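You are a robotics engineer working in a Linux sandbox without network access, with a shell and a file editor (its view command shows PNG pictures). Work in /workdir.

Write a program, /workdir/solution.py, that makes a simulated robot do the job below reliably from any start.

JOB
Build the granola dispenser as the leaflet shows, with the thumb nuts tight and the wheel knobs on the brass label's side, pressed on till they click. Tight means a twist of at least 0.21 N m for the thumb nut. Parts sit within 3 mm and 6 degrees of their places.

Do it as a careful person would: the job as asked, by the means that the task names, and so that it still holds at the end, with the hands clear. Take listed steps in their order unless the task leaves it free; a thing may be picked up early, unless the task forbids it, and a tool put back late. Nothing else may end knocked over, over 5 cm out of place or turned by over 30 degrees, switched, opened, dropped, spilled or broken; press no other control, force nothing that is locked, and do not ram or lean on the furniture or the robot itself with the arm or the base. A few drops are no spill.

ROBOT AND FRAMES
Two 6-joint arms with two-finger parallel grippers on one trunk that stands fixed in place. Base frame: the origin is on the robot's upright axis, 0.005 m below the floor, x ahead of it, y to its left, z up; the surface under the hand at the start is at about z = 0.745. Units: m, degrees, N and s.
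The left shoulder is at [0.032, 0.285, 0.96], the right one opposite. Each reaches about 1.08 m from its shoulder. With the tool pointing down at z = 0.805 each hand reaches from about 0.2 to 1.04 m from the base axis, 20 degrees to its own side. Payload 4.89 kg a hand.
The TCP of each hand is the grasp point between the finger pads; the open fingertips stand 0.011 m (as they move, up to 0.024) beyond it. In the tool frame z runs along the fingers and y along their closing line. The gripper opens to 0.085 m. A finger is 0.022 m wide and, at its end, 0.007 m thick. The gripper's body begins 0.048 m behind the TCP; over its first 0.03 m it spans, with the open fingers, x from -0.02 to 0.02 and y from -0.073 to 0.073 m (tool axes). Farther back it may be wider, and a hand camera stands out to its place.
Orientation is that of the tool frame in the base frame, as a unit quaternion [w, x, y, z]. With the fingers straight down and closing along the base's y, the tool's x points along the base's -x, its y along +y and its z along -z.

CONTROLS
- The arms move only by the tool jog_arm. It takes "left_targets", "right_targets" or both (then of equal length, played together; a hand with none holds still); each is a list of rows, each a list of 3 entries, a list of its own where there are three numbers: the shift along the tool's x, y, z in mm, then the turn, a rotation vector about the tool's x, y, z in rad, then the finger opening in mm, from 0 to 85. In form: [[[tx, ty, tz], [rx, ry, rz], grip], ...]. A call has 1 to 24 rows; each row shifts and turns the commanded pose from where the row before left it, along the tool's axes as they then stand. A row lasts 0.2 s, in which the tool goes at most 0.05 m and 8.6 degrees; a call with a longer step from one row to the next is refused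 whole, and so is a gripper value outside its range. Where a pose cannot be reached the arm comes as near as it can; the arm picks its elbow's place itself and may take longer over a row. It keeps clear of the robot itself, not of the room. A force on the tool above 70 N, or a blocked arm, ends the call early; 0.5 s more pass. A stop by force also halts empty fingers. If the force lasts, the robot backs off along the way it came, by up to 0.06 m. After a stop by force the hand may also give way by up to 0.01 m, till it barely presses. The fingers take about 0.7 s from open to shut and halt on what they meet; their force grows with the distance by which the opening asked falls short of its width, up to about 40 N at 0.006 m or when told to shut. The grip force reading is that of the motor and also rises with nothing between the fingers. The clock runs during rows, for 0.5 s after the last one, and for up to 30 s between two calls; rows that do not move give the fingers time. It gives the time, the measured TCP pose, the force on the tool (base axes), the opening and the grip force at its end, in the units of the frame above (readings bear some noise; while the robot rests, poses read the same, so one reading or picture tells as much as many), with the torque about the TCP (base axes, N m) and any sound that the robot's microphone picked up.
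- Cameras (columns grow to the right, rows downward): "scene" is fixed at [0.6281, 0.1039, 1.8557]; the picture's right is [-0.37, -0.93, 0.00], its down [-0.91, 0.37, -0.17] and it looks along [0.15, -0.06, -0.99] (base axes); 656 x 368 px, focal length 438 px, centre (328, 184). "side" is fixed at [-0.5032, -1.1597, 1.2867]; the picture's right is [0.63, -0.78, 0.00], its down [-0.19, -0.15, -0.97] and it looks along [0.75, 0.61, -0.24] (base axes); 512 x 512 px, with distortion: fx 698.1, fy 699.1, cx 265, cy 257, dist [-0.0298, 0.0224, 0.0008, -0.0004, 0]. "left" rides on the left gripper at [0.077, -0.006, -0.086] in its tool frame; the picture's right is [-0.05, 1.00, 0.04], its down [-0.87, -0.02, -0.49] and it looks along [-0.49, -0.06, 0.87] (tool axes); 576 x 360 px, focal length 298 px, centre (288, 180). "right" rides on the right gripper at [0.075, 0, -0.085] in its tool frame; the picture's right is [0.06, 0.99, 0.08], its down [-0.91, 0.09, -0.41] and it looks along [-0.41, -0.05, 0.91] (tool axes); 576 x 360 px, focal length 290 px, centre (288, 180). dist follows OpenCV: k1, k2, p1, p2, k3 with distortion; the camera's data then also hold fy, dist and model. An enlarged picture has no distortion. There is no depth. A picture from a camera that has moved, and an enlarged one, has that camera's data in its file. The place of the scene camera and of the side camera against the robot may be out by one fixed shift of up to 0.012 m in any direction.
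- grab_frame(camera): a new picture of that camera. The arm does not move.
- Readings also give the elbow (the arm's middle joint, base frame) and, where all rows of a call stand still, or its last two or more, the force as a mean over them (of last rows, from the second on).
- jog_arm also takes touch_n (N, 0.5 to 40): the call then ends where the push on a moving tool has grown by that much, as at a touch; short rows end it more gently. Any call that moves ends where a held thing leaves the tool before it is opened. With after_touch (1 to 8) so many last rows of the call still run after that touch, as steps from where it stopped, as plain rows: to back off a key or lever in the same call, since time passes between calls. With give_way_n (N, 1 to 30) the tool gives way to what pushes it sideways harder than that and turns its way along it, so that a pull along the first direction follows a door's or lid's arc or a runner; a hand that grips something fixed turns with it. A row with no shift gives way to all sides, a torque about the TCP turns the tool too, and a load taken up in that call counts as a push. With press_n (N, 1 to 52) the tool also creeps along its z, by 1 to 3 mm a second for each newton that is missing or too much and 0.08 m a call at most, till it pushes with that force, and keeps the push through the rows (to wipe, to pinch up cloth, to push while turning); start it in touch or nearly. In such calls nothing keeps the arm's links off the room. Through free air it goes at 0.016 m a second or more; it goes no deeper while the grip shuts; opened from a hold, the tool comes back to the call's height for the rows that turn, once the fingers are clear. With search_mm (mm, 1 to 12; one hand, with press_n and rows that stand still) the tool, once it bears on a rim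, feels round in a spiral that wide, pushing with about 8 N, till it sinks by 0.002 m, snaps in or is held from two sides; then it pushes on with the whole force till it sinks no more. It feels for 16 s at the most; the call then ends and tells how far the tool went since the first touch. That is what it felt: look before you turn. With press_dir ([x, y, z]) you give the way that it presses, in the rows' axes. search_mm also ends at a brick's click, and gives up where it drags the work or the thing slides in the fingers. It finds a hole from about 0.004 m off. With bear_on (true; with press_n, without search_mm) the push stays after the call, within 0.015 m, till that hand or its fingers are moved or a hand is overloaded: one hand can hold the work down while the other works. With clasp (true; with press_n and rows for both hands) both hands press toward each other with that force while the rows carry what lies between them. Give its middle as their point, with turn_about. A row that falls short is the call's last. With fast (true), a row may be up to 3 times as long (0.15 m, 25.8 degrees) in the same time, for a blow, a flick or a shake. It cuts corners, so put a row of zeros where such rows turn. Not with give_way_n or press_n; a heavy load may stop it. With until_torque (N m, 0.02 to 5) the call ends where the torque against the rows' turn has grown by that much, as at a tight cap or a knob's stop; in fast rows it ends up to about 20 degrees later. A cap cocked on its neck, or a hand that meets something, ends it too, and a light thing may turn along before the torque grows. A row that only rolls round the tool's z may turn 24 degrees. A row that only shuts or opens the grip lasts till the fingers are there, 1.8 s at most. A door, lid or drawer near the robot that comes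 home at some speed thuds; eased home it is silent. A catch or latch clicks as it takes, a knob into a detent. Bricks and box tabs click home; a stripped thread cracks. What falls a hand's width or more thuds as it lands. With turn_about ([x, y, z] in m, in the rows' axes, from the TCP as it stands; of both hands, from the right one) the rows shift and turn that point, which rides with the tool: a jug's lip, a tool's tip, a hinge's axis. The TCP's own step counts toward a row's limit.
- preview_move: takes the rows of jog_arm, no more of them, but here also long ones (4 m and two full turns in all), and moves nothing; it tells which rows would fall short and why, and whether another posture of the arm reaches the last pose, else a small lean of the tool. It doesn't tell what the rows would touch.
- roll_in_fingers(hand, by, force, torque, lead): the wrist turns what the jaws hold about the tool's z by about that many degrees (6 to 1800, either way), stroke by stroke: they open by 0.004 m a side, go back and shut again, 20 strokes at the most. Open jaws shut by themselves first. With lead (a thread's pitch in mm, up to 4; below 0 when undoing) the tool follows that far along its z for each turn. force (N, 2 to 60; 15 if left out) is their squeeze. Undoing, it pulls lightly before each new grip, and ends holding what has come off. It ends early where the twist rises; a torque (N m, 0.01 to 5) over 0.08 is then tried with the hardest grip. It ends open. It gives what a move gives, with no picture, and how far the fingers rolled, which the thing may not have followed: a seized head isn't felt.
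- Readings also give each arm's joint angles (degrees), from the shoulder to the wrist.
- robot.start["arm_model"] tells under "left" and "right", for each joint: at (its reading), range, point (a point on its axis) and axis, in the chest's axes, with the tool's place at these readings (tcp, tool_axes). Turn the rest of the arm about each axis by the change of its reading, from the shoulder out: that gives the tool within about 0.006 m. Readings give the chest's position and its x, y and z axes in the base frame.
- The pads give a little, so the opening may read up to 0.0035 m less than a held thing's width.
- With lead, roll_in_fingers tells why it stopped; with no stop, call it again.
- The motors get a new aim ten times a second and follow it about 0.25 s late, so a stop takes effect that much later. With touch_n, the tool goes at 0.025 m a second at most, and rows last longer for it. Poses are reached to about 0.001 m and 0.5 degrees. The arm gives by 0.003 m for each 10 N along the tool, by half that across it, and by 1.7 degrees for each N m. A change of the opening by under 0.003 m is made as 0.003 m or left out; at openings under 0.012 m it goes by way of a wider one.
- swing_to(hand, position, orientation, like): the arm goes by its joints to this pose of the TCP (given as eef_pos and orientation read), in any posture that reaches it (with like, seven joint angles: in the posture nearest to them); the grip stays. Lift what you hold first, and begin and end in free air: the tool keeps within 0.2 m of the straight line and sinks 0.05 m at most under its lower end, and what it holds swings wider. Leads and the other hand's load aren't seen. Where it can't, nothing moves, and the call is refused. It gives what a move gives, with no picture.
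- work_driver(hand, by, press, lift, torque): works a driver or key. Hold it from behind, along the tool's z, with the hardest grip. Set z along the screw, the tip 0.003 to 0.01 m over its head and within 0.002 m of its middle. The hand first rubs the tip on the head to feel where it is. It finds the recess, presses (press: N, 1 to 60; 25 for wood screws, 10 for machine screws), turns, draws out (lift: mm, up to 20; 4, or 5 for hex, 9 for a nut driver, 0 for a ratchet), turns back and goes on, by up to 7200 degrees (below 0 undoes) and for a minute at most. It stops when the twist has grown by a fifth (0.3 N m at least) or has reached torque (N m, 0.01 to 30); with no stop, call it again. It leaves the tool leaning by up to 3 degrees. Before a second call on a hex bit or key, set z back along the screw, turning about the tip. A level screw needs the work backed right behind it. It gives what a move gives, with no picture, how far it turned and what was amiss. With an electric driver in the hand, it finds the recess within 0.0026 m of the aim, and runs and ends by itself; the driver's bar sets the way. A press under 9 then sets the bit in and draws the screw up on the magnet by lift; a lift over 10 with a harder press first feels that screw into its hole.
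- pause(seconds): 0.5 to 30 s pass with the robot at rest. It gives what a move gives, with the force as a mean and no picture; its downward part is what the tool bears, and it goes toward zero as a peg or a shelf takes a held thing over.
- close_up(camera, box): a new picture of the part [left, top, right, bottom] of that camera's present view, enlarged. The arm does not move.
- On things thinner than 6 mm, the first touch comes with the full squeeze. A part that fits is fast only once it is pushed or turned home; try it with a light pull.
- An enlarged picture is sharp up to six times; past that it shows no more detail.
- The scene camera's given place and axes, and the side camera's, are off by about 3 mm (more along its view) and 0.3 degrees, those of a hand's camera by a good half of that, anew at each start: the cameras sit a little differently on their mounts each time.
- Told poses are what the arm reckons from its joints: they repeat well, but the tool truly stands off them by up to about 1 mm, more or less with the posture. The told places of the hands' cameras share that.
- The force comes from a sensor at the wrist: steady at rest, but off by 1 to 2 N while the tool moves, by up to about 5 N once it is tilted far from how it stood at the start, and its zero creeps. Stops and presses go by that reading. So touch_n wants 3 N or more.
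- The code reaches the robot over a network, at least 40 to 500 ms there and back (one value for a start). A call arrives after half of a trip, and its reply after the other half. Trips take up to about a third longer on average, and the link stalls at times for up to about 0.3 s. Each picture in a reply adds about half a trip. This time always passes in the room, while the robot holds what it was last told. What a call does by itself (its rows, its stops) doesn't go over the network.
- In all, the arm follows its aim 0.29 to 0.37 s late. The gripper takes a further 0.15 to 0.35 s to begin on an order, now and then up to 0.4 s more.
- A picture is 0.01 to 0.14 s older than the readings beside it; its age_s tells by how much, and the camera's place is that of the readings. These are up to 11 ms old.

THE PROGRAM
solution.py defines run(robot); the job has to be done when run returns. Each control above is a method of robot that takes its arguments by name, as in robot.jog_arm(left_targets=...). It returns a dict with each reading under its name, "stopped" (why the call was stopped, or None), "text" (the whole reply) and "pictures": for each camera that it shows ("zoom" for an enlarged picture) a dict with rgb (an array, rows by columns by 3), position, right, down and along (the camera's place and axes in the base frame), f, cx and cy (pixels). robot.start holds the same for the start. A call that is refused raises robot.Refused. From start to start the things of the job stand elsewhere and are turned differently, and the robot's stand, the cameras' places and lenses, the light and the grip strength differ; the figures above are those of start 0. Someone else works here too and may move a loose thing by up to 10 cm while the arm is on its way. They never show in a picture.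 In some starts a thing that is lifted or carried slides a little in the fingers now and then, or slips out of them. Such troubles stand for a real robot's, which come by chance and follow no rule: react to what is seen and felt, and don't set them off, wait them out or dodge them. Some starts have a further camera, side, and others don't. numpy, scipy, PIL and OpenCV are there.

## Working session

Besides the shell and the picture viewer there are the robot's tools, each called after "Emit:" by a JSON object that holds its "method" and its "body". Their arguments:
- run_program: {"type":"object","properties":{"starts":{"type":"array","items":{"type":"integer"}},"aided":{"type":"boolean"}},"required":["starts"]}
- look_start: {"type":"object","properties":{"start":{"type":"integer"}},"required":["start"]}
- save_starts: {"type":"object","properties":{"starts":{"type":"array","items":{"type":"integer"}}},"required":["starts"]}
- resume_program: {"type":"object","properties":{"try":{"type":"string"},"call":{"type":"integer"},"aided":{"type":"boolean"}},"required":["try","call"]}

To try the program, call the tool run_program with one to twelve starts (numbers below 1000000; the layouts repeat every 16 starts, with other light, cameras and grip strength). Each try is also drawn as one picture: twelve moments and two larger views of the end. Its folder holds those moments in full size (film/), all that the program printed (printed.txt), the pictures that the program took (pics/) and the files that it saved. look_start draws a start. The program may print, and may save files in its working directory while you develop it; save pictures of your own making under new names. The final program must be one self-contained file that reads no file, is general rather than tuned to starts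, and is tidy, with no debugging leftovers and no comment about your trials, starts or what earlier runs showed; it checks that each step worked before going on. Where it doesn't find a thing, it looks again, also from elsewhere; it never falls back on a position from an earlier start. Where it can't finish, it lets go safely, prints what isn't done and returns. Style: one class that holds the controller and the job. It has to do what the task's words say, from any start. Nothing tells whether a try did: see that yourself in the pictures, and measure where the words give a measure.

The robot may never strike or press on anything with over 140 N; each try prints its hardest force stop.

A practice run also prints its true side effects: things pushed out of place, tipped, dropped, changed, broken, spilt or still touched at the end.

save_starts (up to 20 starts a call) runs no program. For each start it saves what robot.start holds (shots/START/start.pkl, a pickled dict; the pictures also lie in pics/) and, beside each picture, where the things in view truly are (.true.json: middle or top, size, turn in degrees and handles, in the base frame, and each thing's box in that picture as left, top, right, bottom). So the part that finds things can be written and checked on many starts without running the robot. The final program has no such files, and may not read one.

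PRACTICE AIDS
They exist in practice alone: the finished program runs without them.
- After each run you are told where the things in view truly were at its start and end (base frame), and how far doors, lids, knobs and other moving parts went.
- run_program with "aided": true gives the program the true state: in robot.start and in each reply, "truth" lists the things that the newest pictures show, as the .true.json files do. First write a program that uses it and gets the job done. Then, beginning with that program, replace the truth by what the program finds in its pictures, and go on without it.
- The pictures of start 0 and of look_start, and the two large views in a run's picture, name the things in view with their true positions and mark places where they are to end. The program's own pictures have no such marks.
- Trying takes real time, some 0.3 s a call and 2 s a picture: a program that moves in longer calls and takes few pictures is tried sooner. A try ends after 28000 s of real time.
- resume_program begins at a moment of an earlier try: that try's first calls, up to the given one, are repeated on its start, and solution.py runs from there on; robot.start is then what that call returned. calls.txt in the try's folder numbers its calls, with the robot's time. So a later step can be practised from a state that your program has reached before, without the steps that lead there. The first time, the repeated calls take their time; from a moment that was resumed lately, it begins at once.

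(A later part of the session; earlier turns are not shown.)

Emit:
{"method": "run_program", "body": {"starts": [115,116,117,118,119,120,121,122,123,124,125,126]}}

```text
start 115: the program ran to its end; ended at 4732 s after 1827 calls; force stops 0; side effects: gd nut1 on the floor; picture: runs/038_start115/film.png
truly, at the start (base frame, m): granola dispenser base middle [0.941, -0.336, 0.786], turned 0.0 degrees; bridge plate middle [0.721, -0.189, 0.738], turned -100.0 degrees; crumb dish middle [0.742, 0.03, 0.741], turned -24.0 degrees; granola chute middle [0.964, -0.19, 0.771], turned -5.0 degrees; portion wheel middle [0.917, 0.089, 0.752], turned -128.0 degrees; granola hopper middle [0.919, -0.087, 0.792], turned -159.0 degrees; hopper lid middle [0.907, 0.225, 0.747], turned -25.0 degrees; crumb dish middle [0.635, -0.518, 0.741], turned -147.0 degrees; granola chute middle [0.586, -0.637, 0.771], turned 87.0 degrees; portion wheel middle [0.72, -0.617, 0.752], turned -72.0 degrees; granola hopper middle [0.935, -0.629, 0.792], turned -68.0 degrees; hopper lid middle [0.785, -0.508, 0.747], turned 18.0 degrees; thumb nut middle [0.818, 0.024, 0.741], turned -55.0 degrees; wheel knob middle [0.727, -0.675, 0.745], turned -124.0 degrees; thumb nut middle [0.934, -0.762, 0.741], turned 49.0 degrees; wheel knob middle [0.825, -0.058, 0.745], turned -71.0 degrees
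truly, at the end (base frame, m): granola dispenser base middle [0.796, -0.338, 0.786], turned 0.0 degrees; bridge plate middle [0.795, -0.338, 0.822], turned -180.0 degrees; crumb dish middle [0.846, -0.337, 0.757], turned 0.0 degrees; granola chute middle [0.964, -0.19, 0.771], turned -5.0 degrees; portion wheel middle [0.917, 0.089, 0.752], turned -128.0 degrees; granola hopper middle [0.919, -0.087, 0.792], turned -159.0 degrees; hopper lid middle [0.907, 0.225, 0.747], turned -25.0 degrees; crumb dish middle [0.744, -0.338, 0.757], turned -180.0 degrees; granola chute middle [0.586, -0.637, 0.771], turned 87.0 degrees; portion wheel middle [0.72, -0.617, 0.752], turned -72.0 degrees; granola hopper middle [0.935, -0.629, 0.792], turned -68.0 degrees; hopper lid middle [0.785, -0.508, 0.747], turned 18.0 degrees; thumb nut middle [0.921, -0.337, 0.834], turned 99.0 degrees; wheel knob middle [0.727, -0.675, 0.745], turned -124.0 degrees; thumb nut middle [1.354, 0.032, 0.001], turned -75.0 degrees; wheel knob middle [0.825, -0.058, 0.745], turned -71.0 degrees
Trying again: the fingers missed the nut.
Trying again: the nut slipped out of the fingers.
solution.py:976: RuntimeWarning: invalid value encountered in divide
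  score = np.minimum(*sums[:, 100:-100, 100:-100] / np.float32(100 * np.bincount(lengthwise))[:, None, None])
Trying again: no arm can bring a nut to its place.
Trying again: a nut is nowhere to be seen.
Trying again: a nut is nowhere to be seen.
Trying again: a nut is nowhere to be seen.
Not done: second nut, making ready for the chute, first chute, second chute, first wheel, second wheel, first knob, second knob, making ready for the hopper, first hopper, second hopper, first lid, second lid.

start 116: the program ran to its end; ended at 1435 s after 446 calls; force stops 0; side effects: none; picture: runs/038_start116/film.png
truly, at the start (base frame, m): granola dispenser base middle [0.849, -0.152, 0.787], turned -91.0 degrees; bridge plate middle [0.701, -0.1, 0.741], turned -98.0 degrees; crumb dish middle [0.75, 0.097, 0.744], turned -6.0 degrees; granola chute middle [0.999, 0.194, 0.773], turned -7.0 degrees; portion wheel middle [0.77, 0.21, 0.754], turned -98.0 degrees; granola hopper middle [1.033, -0.188, 0.793], turned -5.0 degrees; hopper lid middle [0.868, 0.098, 0.749], turned -29.0 degrees; crumb dish middle [0.689, -0.353, 0.744], turned -54.0 degrees; granola chute middle [0.926, -0.536, 0.773], turned -177.0 degrees; portion wheel middle [0.803, -0.468, 0.754], turned -73.0 degrees; granola hopper middle [0.945, -0.36, 0.793], turned 145.0 degrees; hopper lid middle [0.785, -0.369, 0.749], turned -105.0 degrees; thumb nut middle [0.686, 0.168, 0.743], turned -135.0 degrees; wheel knob middle [0.616, -0.395, 0.747], turned -108.0 degrees; thumb nut middle [0.89, 0.265, 0.743], turned 155.0 degrees; wheel knob middle [0.754, -0.521, 0.747], turned -159.0 degrees
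truly, at the end (base frame, m): granola dispenser base middle [0.849, -0.152, 0.787], turned -91.0 degrees; bridge plate middle [0.85, -0.152, 0.822], turned -91.0 degrees; crumb dish middle [0.85, -0.103, 0.759], turned 89.0 degrees; granola chute middle [0.85, -0.2, 0.842], turned -91.0 degrees; portion wheel middle [0.843, -0.102, 0.851], turned -91.0 degrees; granola hopper middle [0.851, -0.103, 0.924], turned 89.0 degrees; hopper lid middle [0.85, -0.2, 0.987], turned 89.0 degrees; crumb dish middle [0.849, -0.201, 0.759], turned 89.0 degrees; granola chute middle [0.851, -0.102, 0.842], turned -91.0 degrees; portion wheel middle [0.842, -0.2, 0.851], turned -91.0 degrees; granola hopper middle [0.85, -0.2, 0.924], turned -91.0 degrees; hopper lid middle [0.851, -0.102, 0.987], turned -91.0 degrees; thumb nut middle [0.852, -0.03, 0.834], turned 40.0 degrees; wheel knob middle [0.81, -0.101, 0.851], turned -91.0 degrees; thumb nut middle [0.847, -0.273, 0.834], turned -60.0 degrees; wheel knob middle [0.809, -0.199, 0.851], turned -91.0 degrees
The dispenser is built.

start 117: the program ran to its end; ended at 1816 s after 656 calls; force stops 0; side effects: none; picture: runs/038_start117/film.png
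truly, at the start (base frame, m): granola dispenser base middle [0.84, 0.025, 0.786], turned -64.0 degrees; bridge plate middle [0.667, 0.006, 0.738], turned -84.0 degrees; crumb dish middle [0.776, 0.292, 0.741], turned -3.0 degrees; granola chute middle [0.684, 0.207, 0.77], turned 75.0 degrees; portion wheel middle [0.7, 0.529, 0.752], turned 131.0 degrees; granola hopper middle [0.909, 0.28, 0.791], turned 122.0 degrees; hopper lid middle [0.652, 0.372, 0.746], turned 131.0 degrees; crumb dish middle [0.98, -0.229, 0.741], turned 97.0 degrees; granola chute middle [1.036, -0.351, 0.77], turned 160.0 degrees; portion wheel middle [0.813, -0.305, 0.752], turned -85.0 degrees; granola hopper middle [0.982, 0.064, 0.791], turned 49.0 degrees; hopper lid middle [0.802, -0.22, 0.746], turned -75.0 degrees; thumb nut middle [0.586, 0.292, 0.74], turned 110.0 degrees; wheel knob middle [0.659, -0.298, 0.745], turned -88.0 degrees; thumb nut middle [0.583, 0.226, 0.74], turned -51.0 degrees; wheel knob middle [0.739, -0.424, 0.745], turned 169.0 degrees
truly, at the end (base frame, m): granola dispenser base middle [0.782, 0.009, 0.786], turned -64.0 degrees; bridge plate middle [0.782, 0.01, 0.821], turned -64.0 degrees; crumb dish middle [0.805, -0.036, 0.757], turned -64.0 degrees; granola chute middle [0.804, -0.035, 0.841], turned 116.0 degrees; portion wheel middle [0.753, 0.051, 0.851], turned -64.0 degrees; granola hopper middle [0.805, -0.036, 0.925], turned 116.0 degrees; hopper lid middle [0.804, -0.036, 0.989], turned 116.0 degrees; crumb dish middle [0.761, 0.055, 0.757], turned 116.0 degrees; granola chute middle [0.76, 0.054, 0.841], turned -64.0 degrees; portion wheel middle [0.797, -0.038, 0.851], turned -64.0 degrees; granola hopper middle [0.76, 0.054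, 0.925], turned -64.0 degrees; hopper lid middle [0.76, 0.053, 0.989], turned -64.0 degrees; thumb nut middle [0.837, -0.102, 0.833], turned 64.0 degrees; wheel knob middle [0.766, -0.053, 0.851], turned 116.0 degrees; thumb nut middle [0.729, 0.121, 0.833], turned -86.0 degrees; wheel knob middle [0.722, 0.036, 0.851], turned -64.0 degrees
Trying again: the fingers missed the dish.
Trying again: the bridge slipped out of the fingers.
Trying again: the hopper doesn't go in.
Trying again: the hopper doesn't go in.
The dispenser is built.

start 118: the program ran to its end; ended at 1423 s after 522 calls; force stops 0; side effects: none; picture: runs/038_start118/film.png
truly, at the start (base frame, m): granola dispenser base middle [0.924, 0.031, 0.801], turned 176.0 degrees; bridge plate middle [0.68, 0.022, 0.755], turned -103.0 degrees; crumb dish middle [0.767, 0.47, 0.758], turned 63.0 degrees; granola chute middle [0.634, 0.418, 0.786], turned -124.0 degrees; portion wheel middle [0.74, 0.339, 0.768], turned -109.0 degrees; granola hopper middle [0.892, 0.251, 0.807], turned 10.0 degrees; hopper lid middle [0.757, 0.245, 0.763], turned -150.0 degrees; crumb dish middle [0.695, -0.312, 0.758], turned 31.0 degrees; granola chute middle [0.844, -0.438, 0.786], turned 81.0 degrees; portion wheel middle [0.787, -0.266, 0.768], turned -93.0 degrees; granola hopper middle [1.055, -0.187, 0.807], turned -64.0 degrees; hopper lid middle [0.914, -0.183, 0.763], turned -165.0 degrees; thumb nut middle [0.675, 0.505, 0.757], turned -177.0 degrees; wheel knob middle [0.66, -0.207, 0.761], turned 106.0 degrees; thumb nut middle [0.923, 0.408, 0.757], turned -61.0 degrees; wheel knob middle [0.642, -0.524, 0.761], turned 46.0 degrees
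truly, at the end (base frame, m): granola dispenser base middle [0.75, 0.106, 0.801], turned 175.0 degrees; bridge plate middle [0.749, 0.106, 0.835], turned 175.0 degrees; crumb dish middle [0.799, 0.101, 0.773], turned -5.0 degrees; granola chute middle [0.798, 0.102, 0.855], turned 175.0 degrees; portion wheel middle [0.701, 0.117, 0.865], turned 175.0 degrees; granola hopper middle [0.798, 0.102, 0.937], turned -5.0 degrees; hopper lid middle [0.7, 0.11, 1.0], turned 175.0 degrees; crumb dish middle [0.701, 0.109, 0.773], turned -5.0 degrees; granola chute middle [0.7, 0.11, 0.855], turned 175.0 degrees; portion wheel middle [0.799, 0.11, 0.865], turned 175.0 degrees; granola hopper middle [0.7, 0.11, 0.937], turned -5.0 degrees; hopper lid middle [0.797, 0.101, 1.0], turned 175.0 degrees; thumb nut middle [0.87, 0.095, 0.847], turned 4.0 degrees; wheel knob middle [0.802, 0.143, 0.865], turned 175.0 degrees; thumb nut middle [0.629, 0.115, 0.847], turned 118.0 degrees; wheel knob middle [0.704, 0.151, 0.865], turned 175.0 degrees
Trying again: the dish slipped out of the fingers.
Trying again: the fingers missed the knob.
The dispenser is built.

start 119: the program ran to its end; ended at 1608 s after 594 calls; force stops 0; side effects: gd hopper1 on the floor; picture: runs/038_start119/film.png
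truly, at the start (base frame, m): granola dispenser base middle [0.817, 0.15, 0.799], turned -79.0 degrees; bridge plate middle [0.654, 0.105, 0.752], turned -69.0 degrees; crumb dish middle [0.616, 0.385, 0.755], turned -31.0 degrees; granola chute middle [0.782, 0.493, 0.784], turned -138.0 degrees; portion wheel middle [0.722, 0.386, 0.766], turned -79.0 degrees; granola hopper middle [0.905, 0.315, 0.804], turned -46.0 degrees; hopper lid middle [0.733, 0.611, 0.76], turned -89.0 degrees; crumb dish middle [0.915, -0.096, 0.755], turned 155.0 degrees; granola chute middle [0.998, -0.163, 0.784], turned 51.0 degrees; portion wheel middle [0.88, -0.242, 0.766], turned -110.0 degrees; granola hopper middle [1.055, 0.011, 0.804], turned -159.0 degrees; hopper lid middle [1.013, 0.197, 0.76], turned -24.0 degrees; thumb nut middle [0.803, 0.383, 0.755], turned 105.0 degrees; wheel knob middle [0.817, -0.26, 0.759], turned 179.0 degrees; thumb nut middle [0.587, 0.46, 0.755], turned -120.0 degrees; wheel knob middle [0.797, -0.084, 0.759], turned 73.0 degrees
truly, at the end (base frame, m): granola dispenser base middle [0.817, 0.15, 0.799], turned -79.0 degrees; bridge plate middle [0.816, 0.15, 0.833], turned -79.0 degrees; crumb dish middle [0.826, 0.103, 0.77], turned -79.0 degrees; granola chute middle [0.826, 0.102, 0.853], turned -79.0 degrees; portion wheel middle [0.8, 0.197, 0.862], turned -78.0 degrees; granola hopper middle [0.826, 0.103, 0.934], turned -79.0 degrees; hopper lid middle [0.733, 0.611, 0.76], turned -89.0 degrees; crumb dish middle [0.808, 0.199, 0.77], turned 101.0 degrees; granola chute middle [0.808, 0.198, 0.853], turned 101.0 degrees; portion wheel middle [0.818, 0.101, 0.862], turned -79.0 degrees; granola hopper middle [1.036, -0.328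, 0.035], turned 168.0 degrees; hopper lid middle [0.619, 0.32, 0.76], turned 0.0 degrees; thumb nut middle [0.84, 0.032, 0.845], turned 74.0 degrees; wheel knob middle [0.768, 0.19, 0.862], turned 102.0 degrees; thumb nut middle [0.794, 0.269, 0.845], turned -134.0 degrees; wheel knob middle [0.786, 0.095, 0.862], turned -79.0 degrees
Trying again: the nut slipped out of the fingers.
Trying again: the fingers missed the nut.
Trying again: the chute slipped out of the fingers.
Trying again: the hopper slipped out of the fingers.
Trying again: no arm can bring a hopper to its place.
Trying again: no arm can bring a hopper to its place.
Trying again: no arm can bring a hopper to its place.
Not done: second hopper, first lid, second lid.

start 120: the program ran to its end; ended at 1223 s after 445 calls; force stops 0; side effects: none; picture: runs/038_start120/film.png
truly, at the start (base frame, m): granola dispenser base middle [0.834, 0.053, 0.796], turned -72.0 degrees; bridge plate middle [0.651, -0.156, 0.75], turned 71.0 degrees; crumb dish middle [0.69, 0.339, 0.753], turned 80.0 degrees; granola chute middle [0.955, 0.206, 0.781], turned -135.0 degrees; portion wheel middle [0.825, 0.339, 0.763], turned -106.0 degrees; granola hopper middle [0.786, 0.23, 0.801], turned -159.0 degrees; hopper lid middle [0.772, -0.3, 0.758], turned 4.0 degrees; crumb dish middle [0.634, -0.379, 0.753], turned 48.0 degrees; granola chute middle [0.865, -0.278, 0.781], turned -83.0 degrees; portion wheel middle [0.639, 0.097, 0.763], turned -77.0 degrees; granola hopper middle [0.967, -0.109, 0.801], turned 1.0 degrees; hopper lid middle [0.771, -0.175, 0.758], turned -118.0 degrees; thumb nut middle [0.914, 0.343, 0.752], turned -37.0 degrees; wheel knob middle [0.924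, -0.42, 0.757], turned -121.0 degrees; thumb nut middle [0.679, 0.255, 0.752], turned 18.0 degrees; wheel knob middle [0.975, -0.29, 0.757], turned -143.0 degrees
truly, at the end (base frame, m): granola dispenser base middle [0.775, 0.039, 0.796], turned -71.0 degrees; bridge plate middle [0.775, 0.04, 0.829], turned 109.0 degrees; crumb dish middle [0.791, -0.006, 0.768], turned -71.0 degrees; granola chute middle [0.79, -0.005, 0.848], turned -71.0 degrees; portion wheel middle [0.782, -0.008, 0.857], turned -71.0 degrees; granola hopper middle [0.759, 0.085, 0.928], turned 109.0 degrees; hopper lid middle [0.758, 0.086, 0.989], turned 109.0 degrees; crumb dish middle [0.76, 0.084, 0.768], turned -72.0 degrees; granola chute middle [0.759, 0.085, 0.848], turned -71.0 degrees; portion wheel middle [0.752, 0.083, 0.857], turned -72.0 degrees; granola hopper middle [0.79, -0.006, 0.928], turned 109.0 degrees; hopper lid middle [0.79, -0.006, 0.989], turned -71.0 degrees; thumb nut middle [0.813, -0.072, 0.84], turned -65.0 degrees; wheel knob middle [0.752, -0.019, 0.857], turned -71.0 degrees; thumb nut middle [0.738, 0.151, 0.84], turned -25.0 degrees; wheel knob middle [0.721, 0.073, 0.857], turned -72.0 degrees
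The dispenser is built.

start 121: the program ran to its end; ended at 1356 s after 480 calls; force stops 0; side effects: none; picture: runs/038_start121/film.png
truly, at the start (base frame, m): granola dispenser base middle [0.956, 0.328, 0.783], turned -168.0 degrees; bridge plate middle [0.68, 0.185, 0.735], turned -78.0 degrees; crumb dish middle [0.827, 0.765, 0.738], turned -143.0 degrees; granola chute middle [0.923, 0.641, 0.768], turned -57.0 degrees; portion wheel middle [1.007, 0.074, 0.749], turned -83.0 degrees; granola hopper middle [0.939, 0.53, 0.788], turned -57.0 degrees; hopper lid middle [0.881, 0.01, 0.743], turned -135.0 degrees; crumb dish middle [0.964, -0.183, 0.738], turned -174.0 degrees; granola chute middle [0.75, -0.165, 0.768], turned 64.0 degrees; portion wheel middle [0.662, 0.51, 0.749], turned 107.0 degrees; granola hopper middle [0.838, 0.137, 0.788], turned 89.0 degrees; hopper lid middle [0.813, 0.584, 0.743], turned 154.0 degrees; thumb nut middle [0.775, 0.435, 0.738], turned 6.0 degrees; wheel knob middle [0.84, 0.462, 0.742], turned -28.0 degrees; thumb nut middle [0.83, -0.232, 0.738], turned 145.0 degrees; wheel knob middle [0.794, -0.064, 0.742], turned -147.0 degrees
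truly, at the end (base frame, m): granola dispenser base middle [0.813, 0.342, 0.783], turned -167.0 degrees; bridge plate middle [0.812, 0.342, 0.818], turned 13.0 degrees; crumb dish middle [0.862, 0.353, 0.754], turned -168.0 degrees; granola chute middle [0.862, 0.354, 0.839], turned 13.0 degrees; portion wheel middle [0.761, 0.338, 0.848], turned -167.0 degrees; granola hopper middle [0.762, 0.33, 0.923], turned 13.0 degrees; hopper lid middle [0.862, 0.354, 0.987], turned -167.0 degrees; crumb dish middle [0.764, 0.33, 0.754], turned -167.0 degrees; granola chute middle [0.762, 0.331, 0.839], turned 13.0 degrees; portion wheel middle [0.86, 0.361, 0.848], turned -167.0 degrees; granola hopper middle [0.861, 0.353, 0.923], turned -167.0 degrees; hopper lid middle [0.761, 0.33, 0.987], turned 13.0 degrees; thumb nut middle [0.934, 0.369, 0.83], turned 101.0 degrees; wheel knob middle [0.754, 0.372, 0.848], turned 13.0 degrees; thumb nut middle [0.692, 0.314, 0.83], turned -135.0 degrees; wheel knob middle [0.853, 0.394, 0.848], turned 13.0 degrees
Trying again: the fingers missed the chute.
The dispenser is built.

start 122: the program ran to its end; ended at 1212 s after 414 calls; force stops 0; side effects: none; picture: runs/038_start122/film.png
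truly, at the start (base frame, m): granola dispenser base middle [0.825, 0.025, 0.785], turned -100.0 degrees; bridge plate middle [0.661, 0.004, 0.739], turned -75.0 degrees; crumb dish middle [0.68, 0.233, 0.742], turned -85.0 degrees; granola chute middle [0.947, 0.197, 0.77], turned 153.0 degrees; portion wheel middle [0.945, -0.197, 0.752], turned 66.0 degrees; granola hopper middle [0.855, 0.375, 0.79], turned 167.0 degrees; hopper lid middle [0.642, 0.362, 0.747], turned 11.0 degrees; crumb dish middle [0.744, -0.186, 0.742], turned -88.0 degrees; granola chute middle [1.082, -0.308, 0.77], turned 63.0 degrees; portion wheel middle [0.824, -0.324, 0.752], turned -69.0 degrees; granola hopper middle [1.066, -0.146, 0.79], turned 153.0 degrees; hopper lid middle [0.977, 0.0, 0.747], turned -75.0 degrees; thumb nut middle [0.72, 0.467, 0.741], turned 51.0 degrees; wheel knob middle [0.773, 0.325, 0.745], turned 43.0 degrees; thumb nut middle [0.74, -0.35, 0.741], turned 145.0 degrees; wheel knob middle [0.804, -0.389, 0.745], turned -67.0 degrees
truly, at the end (base frame, m): granola dispenser base middle [0.825, 0.025, 0.785], turned -100.0 degrees; bridge plate middle [0.826, 0.024, 0.818], turned -100.0 degrees; crumb dish middle [0.834, 0.072, 0.757], turned -100.0 degrees; granola chute middle [0.834, 0.072, 0.838], turned 80.0 degrees; portion wheel middle [0.81, -0.023, 0.847], turned -100.0 degrees; granola hopper middle [0.818, -0.024, 0.918], turned 80.0 degrees; hopper lid middle [0.833, 0.072, 0.98], turned 80.0 degrees; crumb dish middle [0.817, -0.022, 0.757], turned -100.0 degrees; granola chute middle [0.818, -0.024, 0.838], turned 80.0 degrees; portion wheel middle [0.827, 0.073, 0.847], turned -100.0 degrees; granola hopper middle [0.833, 0.072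, 0.918], turned -100.0 degrees; hopper lid middle [0.818, -0.024, 0.98], turned -100.0 degrees; thumb nut middle [0.846, 0.142, 0.83], turned -154.0 degrees; wheel knob middle [0.778, -0.017, 0.847], turned 77.0 degrees; thumb nut middle [0.804, -0.092, 0.83], turned -22.0 degrees; wheel knob middle [0.794, 0.078, 0.847], turned 80.0 degrees
The dispenser is built.

start 123: the program ran to its end; ended at 1246 s after 434 calls; force stops 0; side effects: none; picture: runs/038_start123/film.png
truly, at the start (base frame, m): granola dispenser base middle [0.818, 0.09, 0.783], turned -92.0 degrees; bridge plate middle [0.649, 0.192, 0.736], turned 109.0 degrees; crumb dish middle [0.663, 0.527, 0.739], turned 79.0 degrees; granola chute middle [0.958, 0.205, 0.768], turned -53.0 degrees; portion wheel middle [0.69, 0.435, 0.749], turned -61.0 degrees; granola hopper middle [0.805, 0.576, 0.789], turned 53.0 degrees; hopper lid middle [0.805, -0.27, 0.744], turned -165.0 degrees; crumb dish middle [0.803, -0.13, 0.739], turned -133.0 degrees; granola chute middle [1.024, 0.025, 0.768], turned 176.0 degrees; portion wheel middle [0.853, 0.377, 0.749], turned 33.0 degrees; granola hopper middle [0.976, -0.274, 0.789], turned -142.0 degrees; hopper lid middle [0.971, 0.12, 0.744], turned -154.0 degrees; thumb nut middle [0.738, 0.275, 0.738], turned -145.0 degrees; wheel knob middle [0.569, 0.445, 0.742], turned 137.0 degrees; thumb nut middle [0.861, -0.32, 0.738], turned 89.0 degrees; wheel knob middle [0.696, -0.269, 0.742], turned -81.0 degrees
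truly, at the end (base frame, m): granola dispenser base middle [0.817, 0.09, 0.783], turned -92.0 degrees; bridge plate middle [0.818, 0.09, 0.819], turned 88.0 degrees; crumb dish middle [0.82, 0.14, 0.754], turned -92.0 degrees; granola chute middle [0.815, 0.04, 0.839], turned -92.0 degrees; portion wheel middle [0.807, 0.041, 0.849], turned -92.0 degrees; granola hopper middle [0.819, 0.141, 0.923], turned -92.0 degrees; hopper lid middle [0.819, 0.142, 0.988], turned -92.0 degrees; crumb dish middle [0.816, 0.04, 0.754], turned 88.0 degrees; granola chute middle [0.819, 0.141, 0.839], turned 88.0 degrees; portion wheel middle [0.81, 0.141, 0.849], turned -92.0 degrees; granola hopper middle [0.815, 0.04, 0.923], turned -92.0 degrees; hopper lid middle [0.815, 0.039, 0.988], turned -92.0 degrees; thumb nut middle [0.822, 0.214, 0.831], turned 159.0 degrees; wheel knob middle [0.776, 0.143, 0.849], turned 88.0 degrees; thumb nut middle [0.814, -0.035, 0.831], turned 83.0 degrees; wheel knob middle [0.773, 0.042, 0.849], turned 88.0 degrees
The dispenser is built.

start 124: the program ran to its end; ended at 1275 s after 441 calls; force stops 0; side effects: none; picture: runs/038_start124/film.png
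truly, at the start (base frame, m): granola dispenser base middle [0.816, -0.201, 0.78], turned -8.0 degrees; bridge plate middle [0.624, -0.156, 0.735], turned -92.0 degrees; crumb dish middle [0.685, 0.148, 0.738], turned 17.0 degrees; granola chute middle [0.917, 0.182, 0.766], turned 174.0 degrees; portion wheel middle [0.733, 0.276, 0.748], turned -72.0 degrees; granola hopper middle [0.927, 0.059, 0.785], turned -26.0 degrees; hopper lid middle [1.016, -0.085, 0.743], turned 9.0 degrees; crumb dish middle [0.797, -0.007, 0.738], turned 40.0 degrees; granola chute middle [0.706, -0.574, 0.766], turned 179.0 degrees; portion wheel middle [0.87, -0.452, 0.748], turned -62.0 degrees; granola hopper middle [0.87, -0.579, 0.785], turned -151.0 degrees; hopper lid middle [0.769, -0.383, 0.743], turned -96.0 degrees; thumb nut middle [0.657, -0.401, 0.737], turned -86.0 degrees; wheel knob middle [0.607, -0.633, 0.741], turned 52.0 degrees; thumb nut middle [0.662, 0.034, 0.737], turned -146.0 degrees; wheel knob middle [0.758, 0.362, 0.741], turned 139.0 degrees
truly, at the end (base frame, m): granola dispenser base middle [0.789, -0.201, 0.78], turned -8.0 degrees; bridge plate middle [0.789, -0.201, 0.813], turned 172.0 degrees; crumb dish middle [0.836, -0.208, 0.753], turned -8.0 degrees; granola chute middle [0.741, -0.194, 0.833], turned 171.0 degrees; portion wheel middle [0.739, -0.202, 0.842], turned -9.0 degrees; granola hopper middle [0.741, -0.194, 0.913], turned -9.0 degrees; hopper lid middle [0.74, -0.194, 0.974], turned -9.0 degrees; crumb dish middle [0.742, -0.193, 0.753], turned -9.0 degrees; granola chute middle [0.836, -0.208, 0.833], turned 171.0 degrees; portion wheel middle [0.835, -0.215, 0.842], turned -9.0 degrees; granola hopper middle [0.836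, -0.208, 0.913], turned 171.0 degrees; hopper lid middle [0.836, -0.209, 0.974], turned -9.0 degrees; thumb nut middle [0.673, -0.183, 0.825], turned 59.0 degrees; wheel knob middle [0.83, -0.247, 0.842], turned 171.0 degrees; thumb nut middle [0.906, -0.218, 0.825], turned -45.0 degrees; wheel knob middle [0.735, -0.234, 0.842], turned -9.0 degrees
The dispenser is built.

start 125: the program ran to its end; ended at 1341 s after 424 calls; force stops 0; side effects: none; picture: runs/038_start125/film.png
truly, at the start (base frame, m): granola dispenser base middle [0.907, 0.144, 0.79], turned 17.0 degrees; bridge plate middle [0.665, 0.142, 0.744], turned -73.0 degrees; crumb dish middle [0.596, 0.449, 0.747], turned -73.0 degrees; granola chute middle [0.874, 0.616, 0.776], turned 160.0 degrees; portion wheel middle [0.786, 0.531, 0.757], turned -109.0 degrees; granola hopper middle [0.861, 0.428, 0.796], turned -85.0 degrees; hopper lid middle [0.768, 0.273, 0.752], turned -162.0 degrees; crumb dish middle [0.736, -0.053, 0.747], turned 161.0 degrees; granola chute middle [1.072, -0.11, 0.776], turned 37.0 degrees; portion wheel middle [1.001, -0.101, 0.757], turned -32.0 degrees; granola hopper middle [0.934, -0.033, 0.796], turned 17.0 degrees; hopper lid middle [0.956, -0.264, 0.752], turned -15.0 degrees; thumb nut middle [0.658, 0.572, 0.746], turned -15.0 degrees; wheel knob middle [0.748, 0.431, 0.751], turned -106.0 degrees; thumb nut middle [0.772, -0.242, 0.746], turned -116.0 degrees; wheel knob middle [0.785, -0.355, 0.751], turned -72.0 degrees
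truly, at the end (base frame, m): granola dispenser base middle [0.775, 0.143, 0.79], turned 8.0 degrees; bridge plate middle [0.774, 0.144, 0.824], turned 8.0 degrees; crumb dish middle [0.727, 0.137, 0.762], turned -172.0 degrees; granola chute middle [0.822, 0.15, 0.844], turned 7.0 degrees; portion wheel middle [0.824, 0.142, 0.854], turned 8.0 degrees; granola hopper middle [0.823, 0.151, 0.925], turned -173.0 degrees; hopper lid middle [0.726, 0.138, 0.988], turned 8.0 degrees; crumb dish middle [0.824, 0.15, 0.762], turned -172.0 degrees; granola chute middle [0.726, 0.137, 0.844], turned 8.0 degrees; portion wheel middle [0.727, 0.13, 0.854], turned 8.0 degrees; granola hopper middle [0.726, 0.138, 0.925], turned 8.0 degrees; hopper lid middle [0.822, 0.151, 0.988], turned 7.0 degrees; thumb nut middle [0.894, 0.16, 0.836], turned 35.0 degrees; wheel knob middle [0.732, 0.098, 0.854], turned -172.0 degrees; thumb nut middle [0.656, 0.128, 0.836], turned 9.0 degrees; wheel knob middle [0.828, 0.11, 0.854], turned -172.0 degrees
The dispenser is built.

start 126: the program ran to its end; ended at 1769 s after 539 calls; force stops 0; side effects: none; picture: runs/038_start126/film.png
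truly, at the start (base frame, m): granola dispenser base middle [0.908, 0.148, 0.785], turned 168.0 degrees; bridge plate middle [0.662, 0.089, 0.738], turned -85.0 degrees; crumb dish middle [0.806, 0.306, 0.741], turned -81.0 degrees; granola chute middle [0.901, 0.338, 0.77], turned 55.0 degrees; portion wheel middle [0.614, 0.418, 0.751], turned -87.0 degrees; granola hopper middle [0.857, 0.465, 0.791], turned -117.0 degrees; hopper lid middle [0.595, 0.525, 0.746], turned 45.0 degrees; crumb dish middle [0.757, -0.319, 0.741], turned 152.0 degrees; granola chute middle [0.891, -0.336, 0.77], turned 176.0 degrees; portion wheel middle [0.812, -0.146, 0.751], turned -33.0 degrees; granola hopper middle [1.058, -0.173, 0.791], turned 77.0 degrees; hopper lid middle [0.696, -0.139, 0.746], turned 174.0 degrees; thumb nut middle [0.723, -0.239, 0.74], turned -122.0 degrees; wheel knob middle [0.66, 0.287, 0.745], turned -14.0 degrees; thumb nut middle [0.807, 0.572, 0.74], turned -173.0 degrees; wheel knob middle [0.771, -0.061, 0.745], turned -179.0 degrees
truly, at the end (base frame, m): granola dispenser base middle [0.761, 0.162, 0.785], turned 168.0 degrees; bridge plate middle [0.76, 0.161, 0.82], turned -12.0 degrees; crumb dish middle [0.809, 0.152, 0.756], turned 168.0 degrees; granola chute middle [0.711, 0.172, 0.841], turned -12.0 degrees; portion wheel middle [0.81, 0.158, 0.85], turned 168.0 degrees; granola hopper middle [0.808, 0.151, 0.924], turned 168.0 degrees; hopper lid middle [0.712, 0.172, 0.989], turned 168.0 degrees; crumb dish middle [0.711, 0.173, 0.756], turned 168.0 degrees; granola chute middle [0.808, 0.151, 0.841], turned 168.0 degrees; portion wheel middle [0.713, 0.18, 0.85], turned 168.0 degrees; granola hopper middle [0.712, 0.172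, 0.924], turned 168.0 degrees; hopper lid middle [0.807, 0.151, 0.989], turned 168.0 degrees; thumb nut middle [0.64, 0.188, 0.832], turned 54.0 degrees; wheel knob middle [0.817, 0.191, 0.85], turned 168.0 degrees; thumb nut middle [0.881, 0.135, 0.832], turned 118.0 degrees; wheel knob middle [0.721, 0.213, 0.85], turned -12.0 degrees
Trying again: the nut slipped out of the fingers.
solution.py:976: RuntimeWarning: invalid value encountered in divide
  score = np.minimum(*sums[:, 100:-100, 100:-100] / np.float32(100 * np.bincount(lengthwise))[:, None, None])
The dispenser is built.
```

```bash
cd /workdir && ls && wc -l src/*.py solution.py && cmp solution.py dev/final_038.py && cat dev/final.sh && cat dev/mk.sh && cat dev/full.py
```

```text
__pycache__
dev
pics
runs
shots
solution.py
src
src_v2
start0
v
   187 src/00_head.py
    89 src/03_arm.py
   109 src/05_shapes.py
   214 src/10_motion.py
   233 src/15_look.py
    94 src/20_fit.py
   250 src/25_survey.py
   183 src/30_plan.py
   447 src/40_job.py
  1784 solution.py
  3590 total
#!/bin/bash
cd /workdir; out=${1:-solution.py}
cat src/*.py | grep -v '^ *note(' > $out
printf '\n\ndef run(robot):\n    DispenserBuilder(robot).build()\n' >> $out
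python3 -m py_compile $out && wc $out
#!/bin/bash
# usage: mk.sh script.py [checkpoint]
cd /workdir; cat src/*.py dev/harness.py > solution.py
if [ -n "$2" ]; then echo "STATE='$(cat $2)'" >> solution.py; else echo "STATE=None" >> solution.py; fi
cat $1 >> solution.py; python3 -m py_compile solution.py
class Full(Dev):
    def attempt(self, step, *a):
        ok = super().attempt(step, *a)
        note('STEP', step.__name__, a, ok, self.state['time_s'], 'cpu', round(time.process_time()))
        self.checkpoint(f'{step.__name__} {a}')
        return ok
def run(robot):
    d = Full(robot, STATE)
    if STATE:
        d.survey = d.read_label = lambda: True
        d.survey.__name__ = 'skip'
    d.build()
```

```bash
cd /workdir && cat src/25_survey.py
```

```text
    # ------------------------------------------------------------------------ surveying the table

    def mosaic(self, camera):
        """A camera's whole view, put together from enlarged pictures where it shows the work area."""
        times = 2 if camera in HANDS else 4
        picture = self.call("grab_frame", camera=camera)["pictures"][camera]
        whole = self.view(camera, picture)
        (width, height), tile = whole.size, whole.size // times
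        image = cv2.resize(np.asarray(picture["rgb"], np.float32), None, fx=times, fy=times)
        area = np.mgrid[0.45:1.2:0.02, -0.85:0.85:0.02, self.table:self.table:1j].reshape(3, -1).T
        wanted = (self.pixels(whole, carry(inv(whole.pose), area)) // tile).tolist()
        for column, row in itertools.product(range(times), repeat=2):
            if [column, row] in wanted:
                frame = [int(value) for value in (*tile * (column, row), *tile * (column + 1, row + 1))]
                zoom = self.call("close_up", camera=camera, box=frame)["pictures"]["zoom"]
                image[row * height:(row + 1) * height, column * width:(column + 1) * width] = zoom["rgb"]
        return self.view(camera, dict(picture, rgb=image, **{key: picture[key] * times for key in ("f", "cx", "cy")}))

    @staticmethod
    def flatten(view, frame, size, step):
        """The view as it falls on a frame's x-y plane, with columns along x and rows along y; NaN where it ends."""
        lens = np.array([[view.f, 0, view.centre[0]], [0, view.f, view.centre[1]], [0, 0, 1]])
        plane = (inv(view.pose) @ frame)[:3, [0, 1, 3]] * [step, step, 1]
        return cv2.warpPerspective(view.image, lens @ plane, (round(size[0] / step), round(size[1] / step)),
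                                   flags=cv2.WARP_INVERSE_MAP | cv2.INTER_LINEAR, borderValue=(np.nan,) * 3)

    def level_maps(self, view, height):
        """The edge maps of the work area, in hundredths, for edges at some height over the table."""
        if height not in view.levels:
            flat = self.flatten(view, AREA @ shift(z=self.table + height), AREA_SIZE, CELL / 2)
            view.levels[height] = np.rint(100 * self.edge_maps(flat)[:, ::2, ::2]).astype(np.int8)
        return view.levels[height]

    def candidates(self, view, kind, rest):
        """Scores and poses at which the upper edges of a part, resting in some way, suit a view best."""
        shape, above = DRAWINGS[kind], 100 * rest[2, :3]
        points, along = map(np.concatenate, zip(self.edges[kind], flanks(shape, above, 1.6 * MM)))
        shown = ~hides(shape, points, above) & (np.abs(along @ rest[2, :3]) < 0.9)
        overhead = 0.3 * MM * np.array([(1, 1, 3), (1, -1, 3), (-1, 1, 3), (-1, -1, 3)]) @ rest[:3, :3]
        shown &= ~inside(shape, points + overhead[:, None]).any(0)
        chosen = np.flatnonzero(shown)[np.linspace(0, shown.sum() - 1, 90).astype(int)]
        points, along = carry(self.sized(rest), points[chosen]), along[chosen] @ rest[:3, :3].T
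        levels, lengthwise = np.round(points[:, 2] / (5 * MM)) * 5 * MM, np.abs(along[:, 0]) > np.abs(along[:, 1])
        rows, columns = self.level_maps(view, levels[0]).shape[1:]
        best, turns = np.zeros((rows, columns), np.float32), np.zeros((rows, columns))
        step = np.degrees(3 * MM / np.abs(points[:, :2]).max())
        for angle in np.arange(0, self.period(kind, rest), step):
            offsets = np.round(carry(turn("z", angle), points)[:, :2] / CELL).astype(int)
            directions = np.round((heading(along.T) + angle) / 22.5).astype(int) % 8
            sums = np.zeros((2, rows + 200, columns + 200), np.int16)
            for (x, y), level, direction, group in zip(100 - offsets, levels, directions, lengthwise):
                sums[int(group), y:y + rows, x:x + columns] += self.level_maps(view, level)[direction]
            score = np.minimum(*sums[:, 100:-100, 100:-100] / np.float32(100 * np.bincount(lengthwise))[:, None, None])
            turns[score > best], best = angle, np.maximum(best, score)
        for _ in range(8):
            _, score, _, (column, row) = cv2.minMaxLoc(best)
            cv2.circle(best, (column, row), int(0.02 / CELL), 0, -1)
            yield score, AREA @ shift(column * CELL, row * CELL, self.table) @ turn("z", turns[row, column]) @ rest

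    def coloured(self, view, kind, pose):
        """How nearly, from 0 to 1, the view shows a part's colour at a pose."""
        half, *ranges = COLOURS[kind]
        points = np.array([(a, b, 1) for a, b in itertools.product((-1, 0, 1), repeat=2) if a or b]) * half * MM
        red, green, blue = np.median(self.sample(view.image, self.project(view, self.sized(pose), points)), 0)
        total = red + green + blue
        values = np.array([(red - blue) / (total + 30), (green - red) / (total + 30), total / 3])
        return np.exp(-(((values - np.clip(values, *zip(*ranges))) / (0.07, 0.07, 40)) ** 2).sum())

    def spot(self, view, kind):
        """The likeliest pose in a view for a part that stands clear of the known things, and how likely it is."""
        found = [(None, 0.0)]
        for score, rough in self.candidates(view, kind, next(self.rests(kind))):
            thing = SimpleNamespace(kind=kind, pose=rough)
            clear = self.leeway(thing, rough) > -2 * MM and self.unclaimed(rough)
            for flip in FLIPS.get(kind, [0]) if clear else ():
                pose, share = self.refine([view], kind, rough @ turn("z", flip), (3, 3, 2, 0.05, 0.05, 3),
                                          self.screens(thing), shift(*rough[:3, 3]), (4, 3, 2, 1.5))
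                found.append((pose, score * share * self.coloured(view, kind, pose)))
                pose[2, 3] = rough[2, 3]
        return best_of(found)

    def unexplained(self, view):
        """A view without what is unchanged since the survey, and without the known things or their edges."""
        known = np.zeros(view.image.shape[:2], np.uint8)
        for thing in self.standing():
            to_camera = inv(view.pose) @ self.sized(thing.pose)
            if thing.kind in ("base", "bridge", "dish"):
                points = self.outline(view, thing.kind, self.sized(thing.pose))[0]
                known[tuple(self.pixels(view, carry(to_camera, points)).astype(int).T[::-1])] = 1
            else:
                where = self.pixels(view, carry(to_camera, self.corners[thing.kind]))
                cv2.fillConvexPoly(known, cv2.convexHull(where.astype(np.int32)), 1)
        blank = cv2.distanceTransform(1 - known, cv2.DIST_L2, 3) < 0.003 * view.f / (view.pose[2, 3] - self.table)
        if view.camera == "scene":
            change = (np.abs(view.image - self.backdrop) / (view.image + self.backdrop + 40)).max(2)
            blank |= cv2.dilate(cv2.blur(change, (15, 15)), np.ones((41, 41))) < 0.06
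        image = np.where(blank[..., None], np.float32("nan"), view.image)
        return SimpleNamespace(**vars(view) | dict(image=image, levels={}))

    def likeliest(self, view, kind, found, count):
        """Of scored poses, the few best that lie apart; the part's colour speaks for a pose."""
        chosen = []
        for merit, pose in sorted(((score * max(0.4, self.coloured(view, kind, pose)), pose) for score, pose in found),
                                  key=lambda one: -one[0]):
            apart = all(np.linalg.norm(self.middle(kind, pose) - self.middle(kind, one)) > 0.035 for one in chosen)
            if merit > SPOTTED / 2 and apart:
                note('suspect', round(merit, 2), self.middle(kind, pose))
                chosen.append(pose)
        return chosen[:count]

    def suspects(self, view, thing):
        """The likeliest poses in a view for a part that fell over, or onto something near where it was lost."""
        kind, rest_of_view, others = thing.kind, self.unexplained(view), self.standing()
        lying = [one for rest in self.rests(kind) for one in self.candidates(rest_of_view, kind, rest)]
        for pose in self.likeliest(view, kind, lying, 3):
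            middle = self.middle(kind, pose)
            lifts = np.outer(np.arange(0.15, 0, -0.003), unit(view.pose[:3, 3] - middle))
            balls = np.c_[middle + lifts, np.full(len(lifts), 0.8 * (middle[2] - self.table))]
            borne = (lift for lift, ball in zip(lifts, balls) if self.room_around(ball[None], others) < 0)
            yield shift(*next(borne, [0])) @ pose
        bodies = [carry(self.sized(one.pose), self.corners[one.kind]) for one in others if one.kind in GRIPS]
        tops = {round(body[:, 2].max() - self.table, 2) for body in bodies
                if cdist(body[:, :2], [thing.pose[:2, 3]]).min() < 0.1}
        perched = [(score, pose) for top, rest in itertools.product(tops, self.rests(kind))
                   for score, pose in self.candidates(view, kind, shift(z=top) @ rest)
                   if abs(self.leeway(thing, pose)) < 0.008 and self.unclaimed(pose)
                   and self.in_sight(view.pose, thing, self.middle(kind, pose)[None])]
        yield from self.likeliest(view, kind, perched, 2)

    def unclaimed(self, pose):
        """Whether no known thing stands at a pose."""
        return all(gap(one.pose, pose)[0] > 0.02 for one in self.standing())

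    def find(self, view, thing):
        """Looks for a lost thing in a view: on the dispenser if it was there, and else anywhere on the table."""
        if thing.kind == "leaflet":
            far_side = shift(1.05, 0.25, self.table)
            thing.pose, share = self.locate(view, "leaflet", far_side, 0.55, 35, height=3, coarse=6)
            thing.lost = share < 0.25
            return
        if thing.side is not None and thing.pose is not None:
            reach, swing, coarse = (0.14, 45, 2.5) if thing.kind == "base" else (0.005, 3, 1.5)
            pose, share = self.locate(view, thing.kind, thing.pose, reach, swing, self.screens(thing), coarse=coarse)
            thing.lost = share < 0.6
            if thing.kind == "base" and not thing.lost:
                self.follow(pose @ inv(thing.pose))
        if not thing.lost:
            return
        pose, merit = self.spot(view, thing.kind)
        note('spot', thing.kind, round(merit, 2))
        if thing.pose is not None and thing.kind != "base":
            for pose in itertools.chain([pose] * int(merit > SPOTTED), self.suspects(view, thing)):
                suspect = SimpleNamespace(kind=thing.kind, pose=pose)
                if self.examine(suspect) and self.unclaimed(suspect.pose):
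                    thing.pose, thing.side, thing.lost = suspect.pose, None, False
                    return
        elif merit > SPOTTED:
            if thing.pose is None:
                thing.pose, thing.side = pose, 0 if thing.kind == "base" else None
            else:
                self.follow(pose @ turn("z", 180 * (pose[:3, 0] @ thing.pose[:3, 0] < 0)) @ inv(thing.pose))
            thing.lost = False

    def overviews(self):
        """Views of the table: from the scene camera, and then from the hands' cameras at several places."""
        for hand in HANDS:
            self.park(hand)
        yield self.mosaic("scene")
        for (x, y, lean), hand in itertools.product(OVERVIEWS, HANDS):
            pose = self.viewpoint(hand, np.array([x, y * SIDE[hand], self.table]), 0, lean, 0.5)
            self.park(self.other(hand))
            if self.free(hand, pose):
                self.travel(hand, pose)
                yield self.mosaic(hand)

    def find_lost(self):
        """Looks for all lost things, from as many places as that takes."""
        for view in self.overviews() if any(thing.lost for thing in self.things) else ():
            for thing in self.things:
                if thing.lost:
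                    self.find(view, thing)
            if not any(thing.lost for thing in self.things):
                return
        for thing in self.things:
            if thing.lost:
                raise RuntimeError(f"a {thing.kind} is nowhere to be seen")

    def survey(self):
        """Finds all things, their size and the table's height."""
        for hand in HANDS:
            calibrated = self.calibrate(hand)
            self.park(hand)
            if not calibrated:
                self.calibrate(hand)
        view, merits = self.mosaic("scene"), {}
        self.things, self.backdrop = [], view.image
        for self.scale in (0.935, 0.957, 0.98, 1.0):
            merits[self.scale] = self.spot(view, "bridge")[1]
        self.scale = max(merits, key=merits.get)
        self.things = [SimpleNamespace(kind=kind, pose=None, side=None, lost=True, in_hand=None, hold=None)
                       for kind in ("leaflet", *COLOURS) for _ in range(1 if kind in SINGLE else 2)]
        for thing in self.things:
            self.find(view, thing)
        self.find_lost()
        bridge = self.loose("bridge")[0]
        self.measure(bridge)
        seen, share = self.locate(view, "bridge", bridge.pose, 0.025, 2, height=10, coarse=2)
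        if share > 0.6:
            self.lens_error["scene"] = inv(view.told) @ shift(*(bridge.pose - seen)[:3, 3]) @ view.pose
        note('scene error', pp(self.lens_error["scene"]), self.scale, self.table)
        for thing in self.things:
            thing.pose, thing.lost = (thing.pose, False) if thing is bridge else (None, True)
        self.find_lost()
        outlines = [carry(self.sized(one.pose), self.corners[one.kind]) for one in self.things if one.kind != "leaflet"]
        self.bounds = ConvexHull(np.concatenate(outlines)[:, :2]).equations
        return True

    def label_contrast(self, face):
        """How much brighter the middle of one of the base's long sides is than the rest; None if it can't be seen."""
        base = self.part("base")
        strip = np.array([(x, -70.2, z) for x in range(-70, 71, 2) for z in (5, 7, 9)]) * MM
        points = carry(self.sized(base.pose @ face), strip)
        for lean, aside, hand in itertools.product((45, 35, 25), (0, 25, -25, 50, -50), sorted(HANDS, key=self.parked)):
            pose = self.viewpoint(hand, points.mean(0), heading((base.pose @ face)[:3, 1]) + aside, lean, 0.28)
            if self.in_sight(pose @ self.mount[hand], base, points) and self.free(hand, pose, 0.03, alone=True):
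                self.park(self.other(hand))
                self.travel(hand, pose)
                self.confirm(hand, base, 0.012, 3)
                points = carry(self.sized(base.pose @ face), strip)
                view = self.snap(hand, points)
                red = self.sample(view.image, self.pixels(view, carry(inv(view.pose), points)))[:, 0]
                along = np.abs(strip[:, 0]) / MM
                return np.median(red[along < 38]) / np.median(red[along > 44])
        return None

    def read_label(self):
        """Turns the base's frame so that the brass label lies on its -y side."""
        base = self.part("base")
        near, far = sorted((np.eye(4), turn("z", 180)), key=lambda face: -(base.pose @ face)[0, 1])
        here = self.label_contrast(near)
        there = self.label_contrast(far) if here is None or here < 1.5 else 1.0
        note('label', here, there)
        if here is None and there is None:
            front = SimpleNamespace(kind="base", pose=base.pose @ near @ self.at(y=-100))
            hider = min(self.movable(), key=lambda thing: gap(thing.pose, front.pose)[0])
            self.move_over(self.detours(hider, reserved=[front]))
            raise RuntimeError("the brass label can't be seen")
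        base.pose = base.pose @ (near if (here or 1.3) > (there or 1.3) else far)
        return True
```

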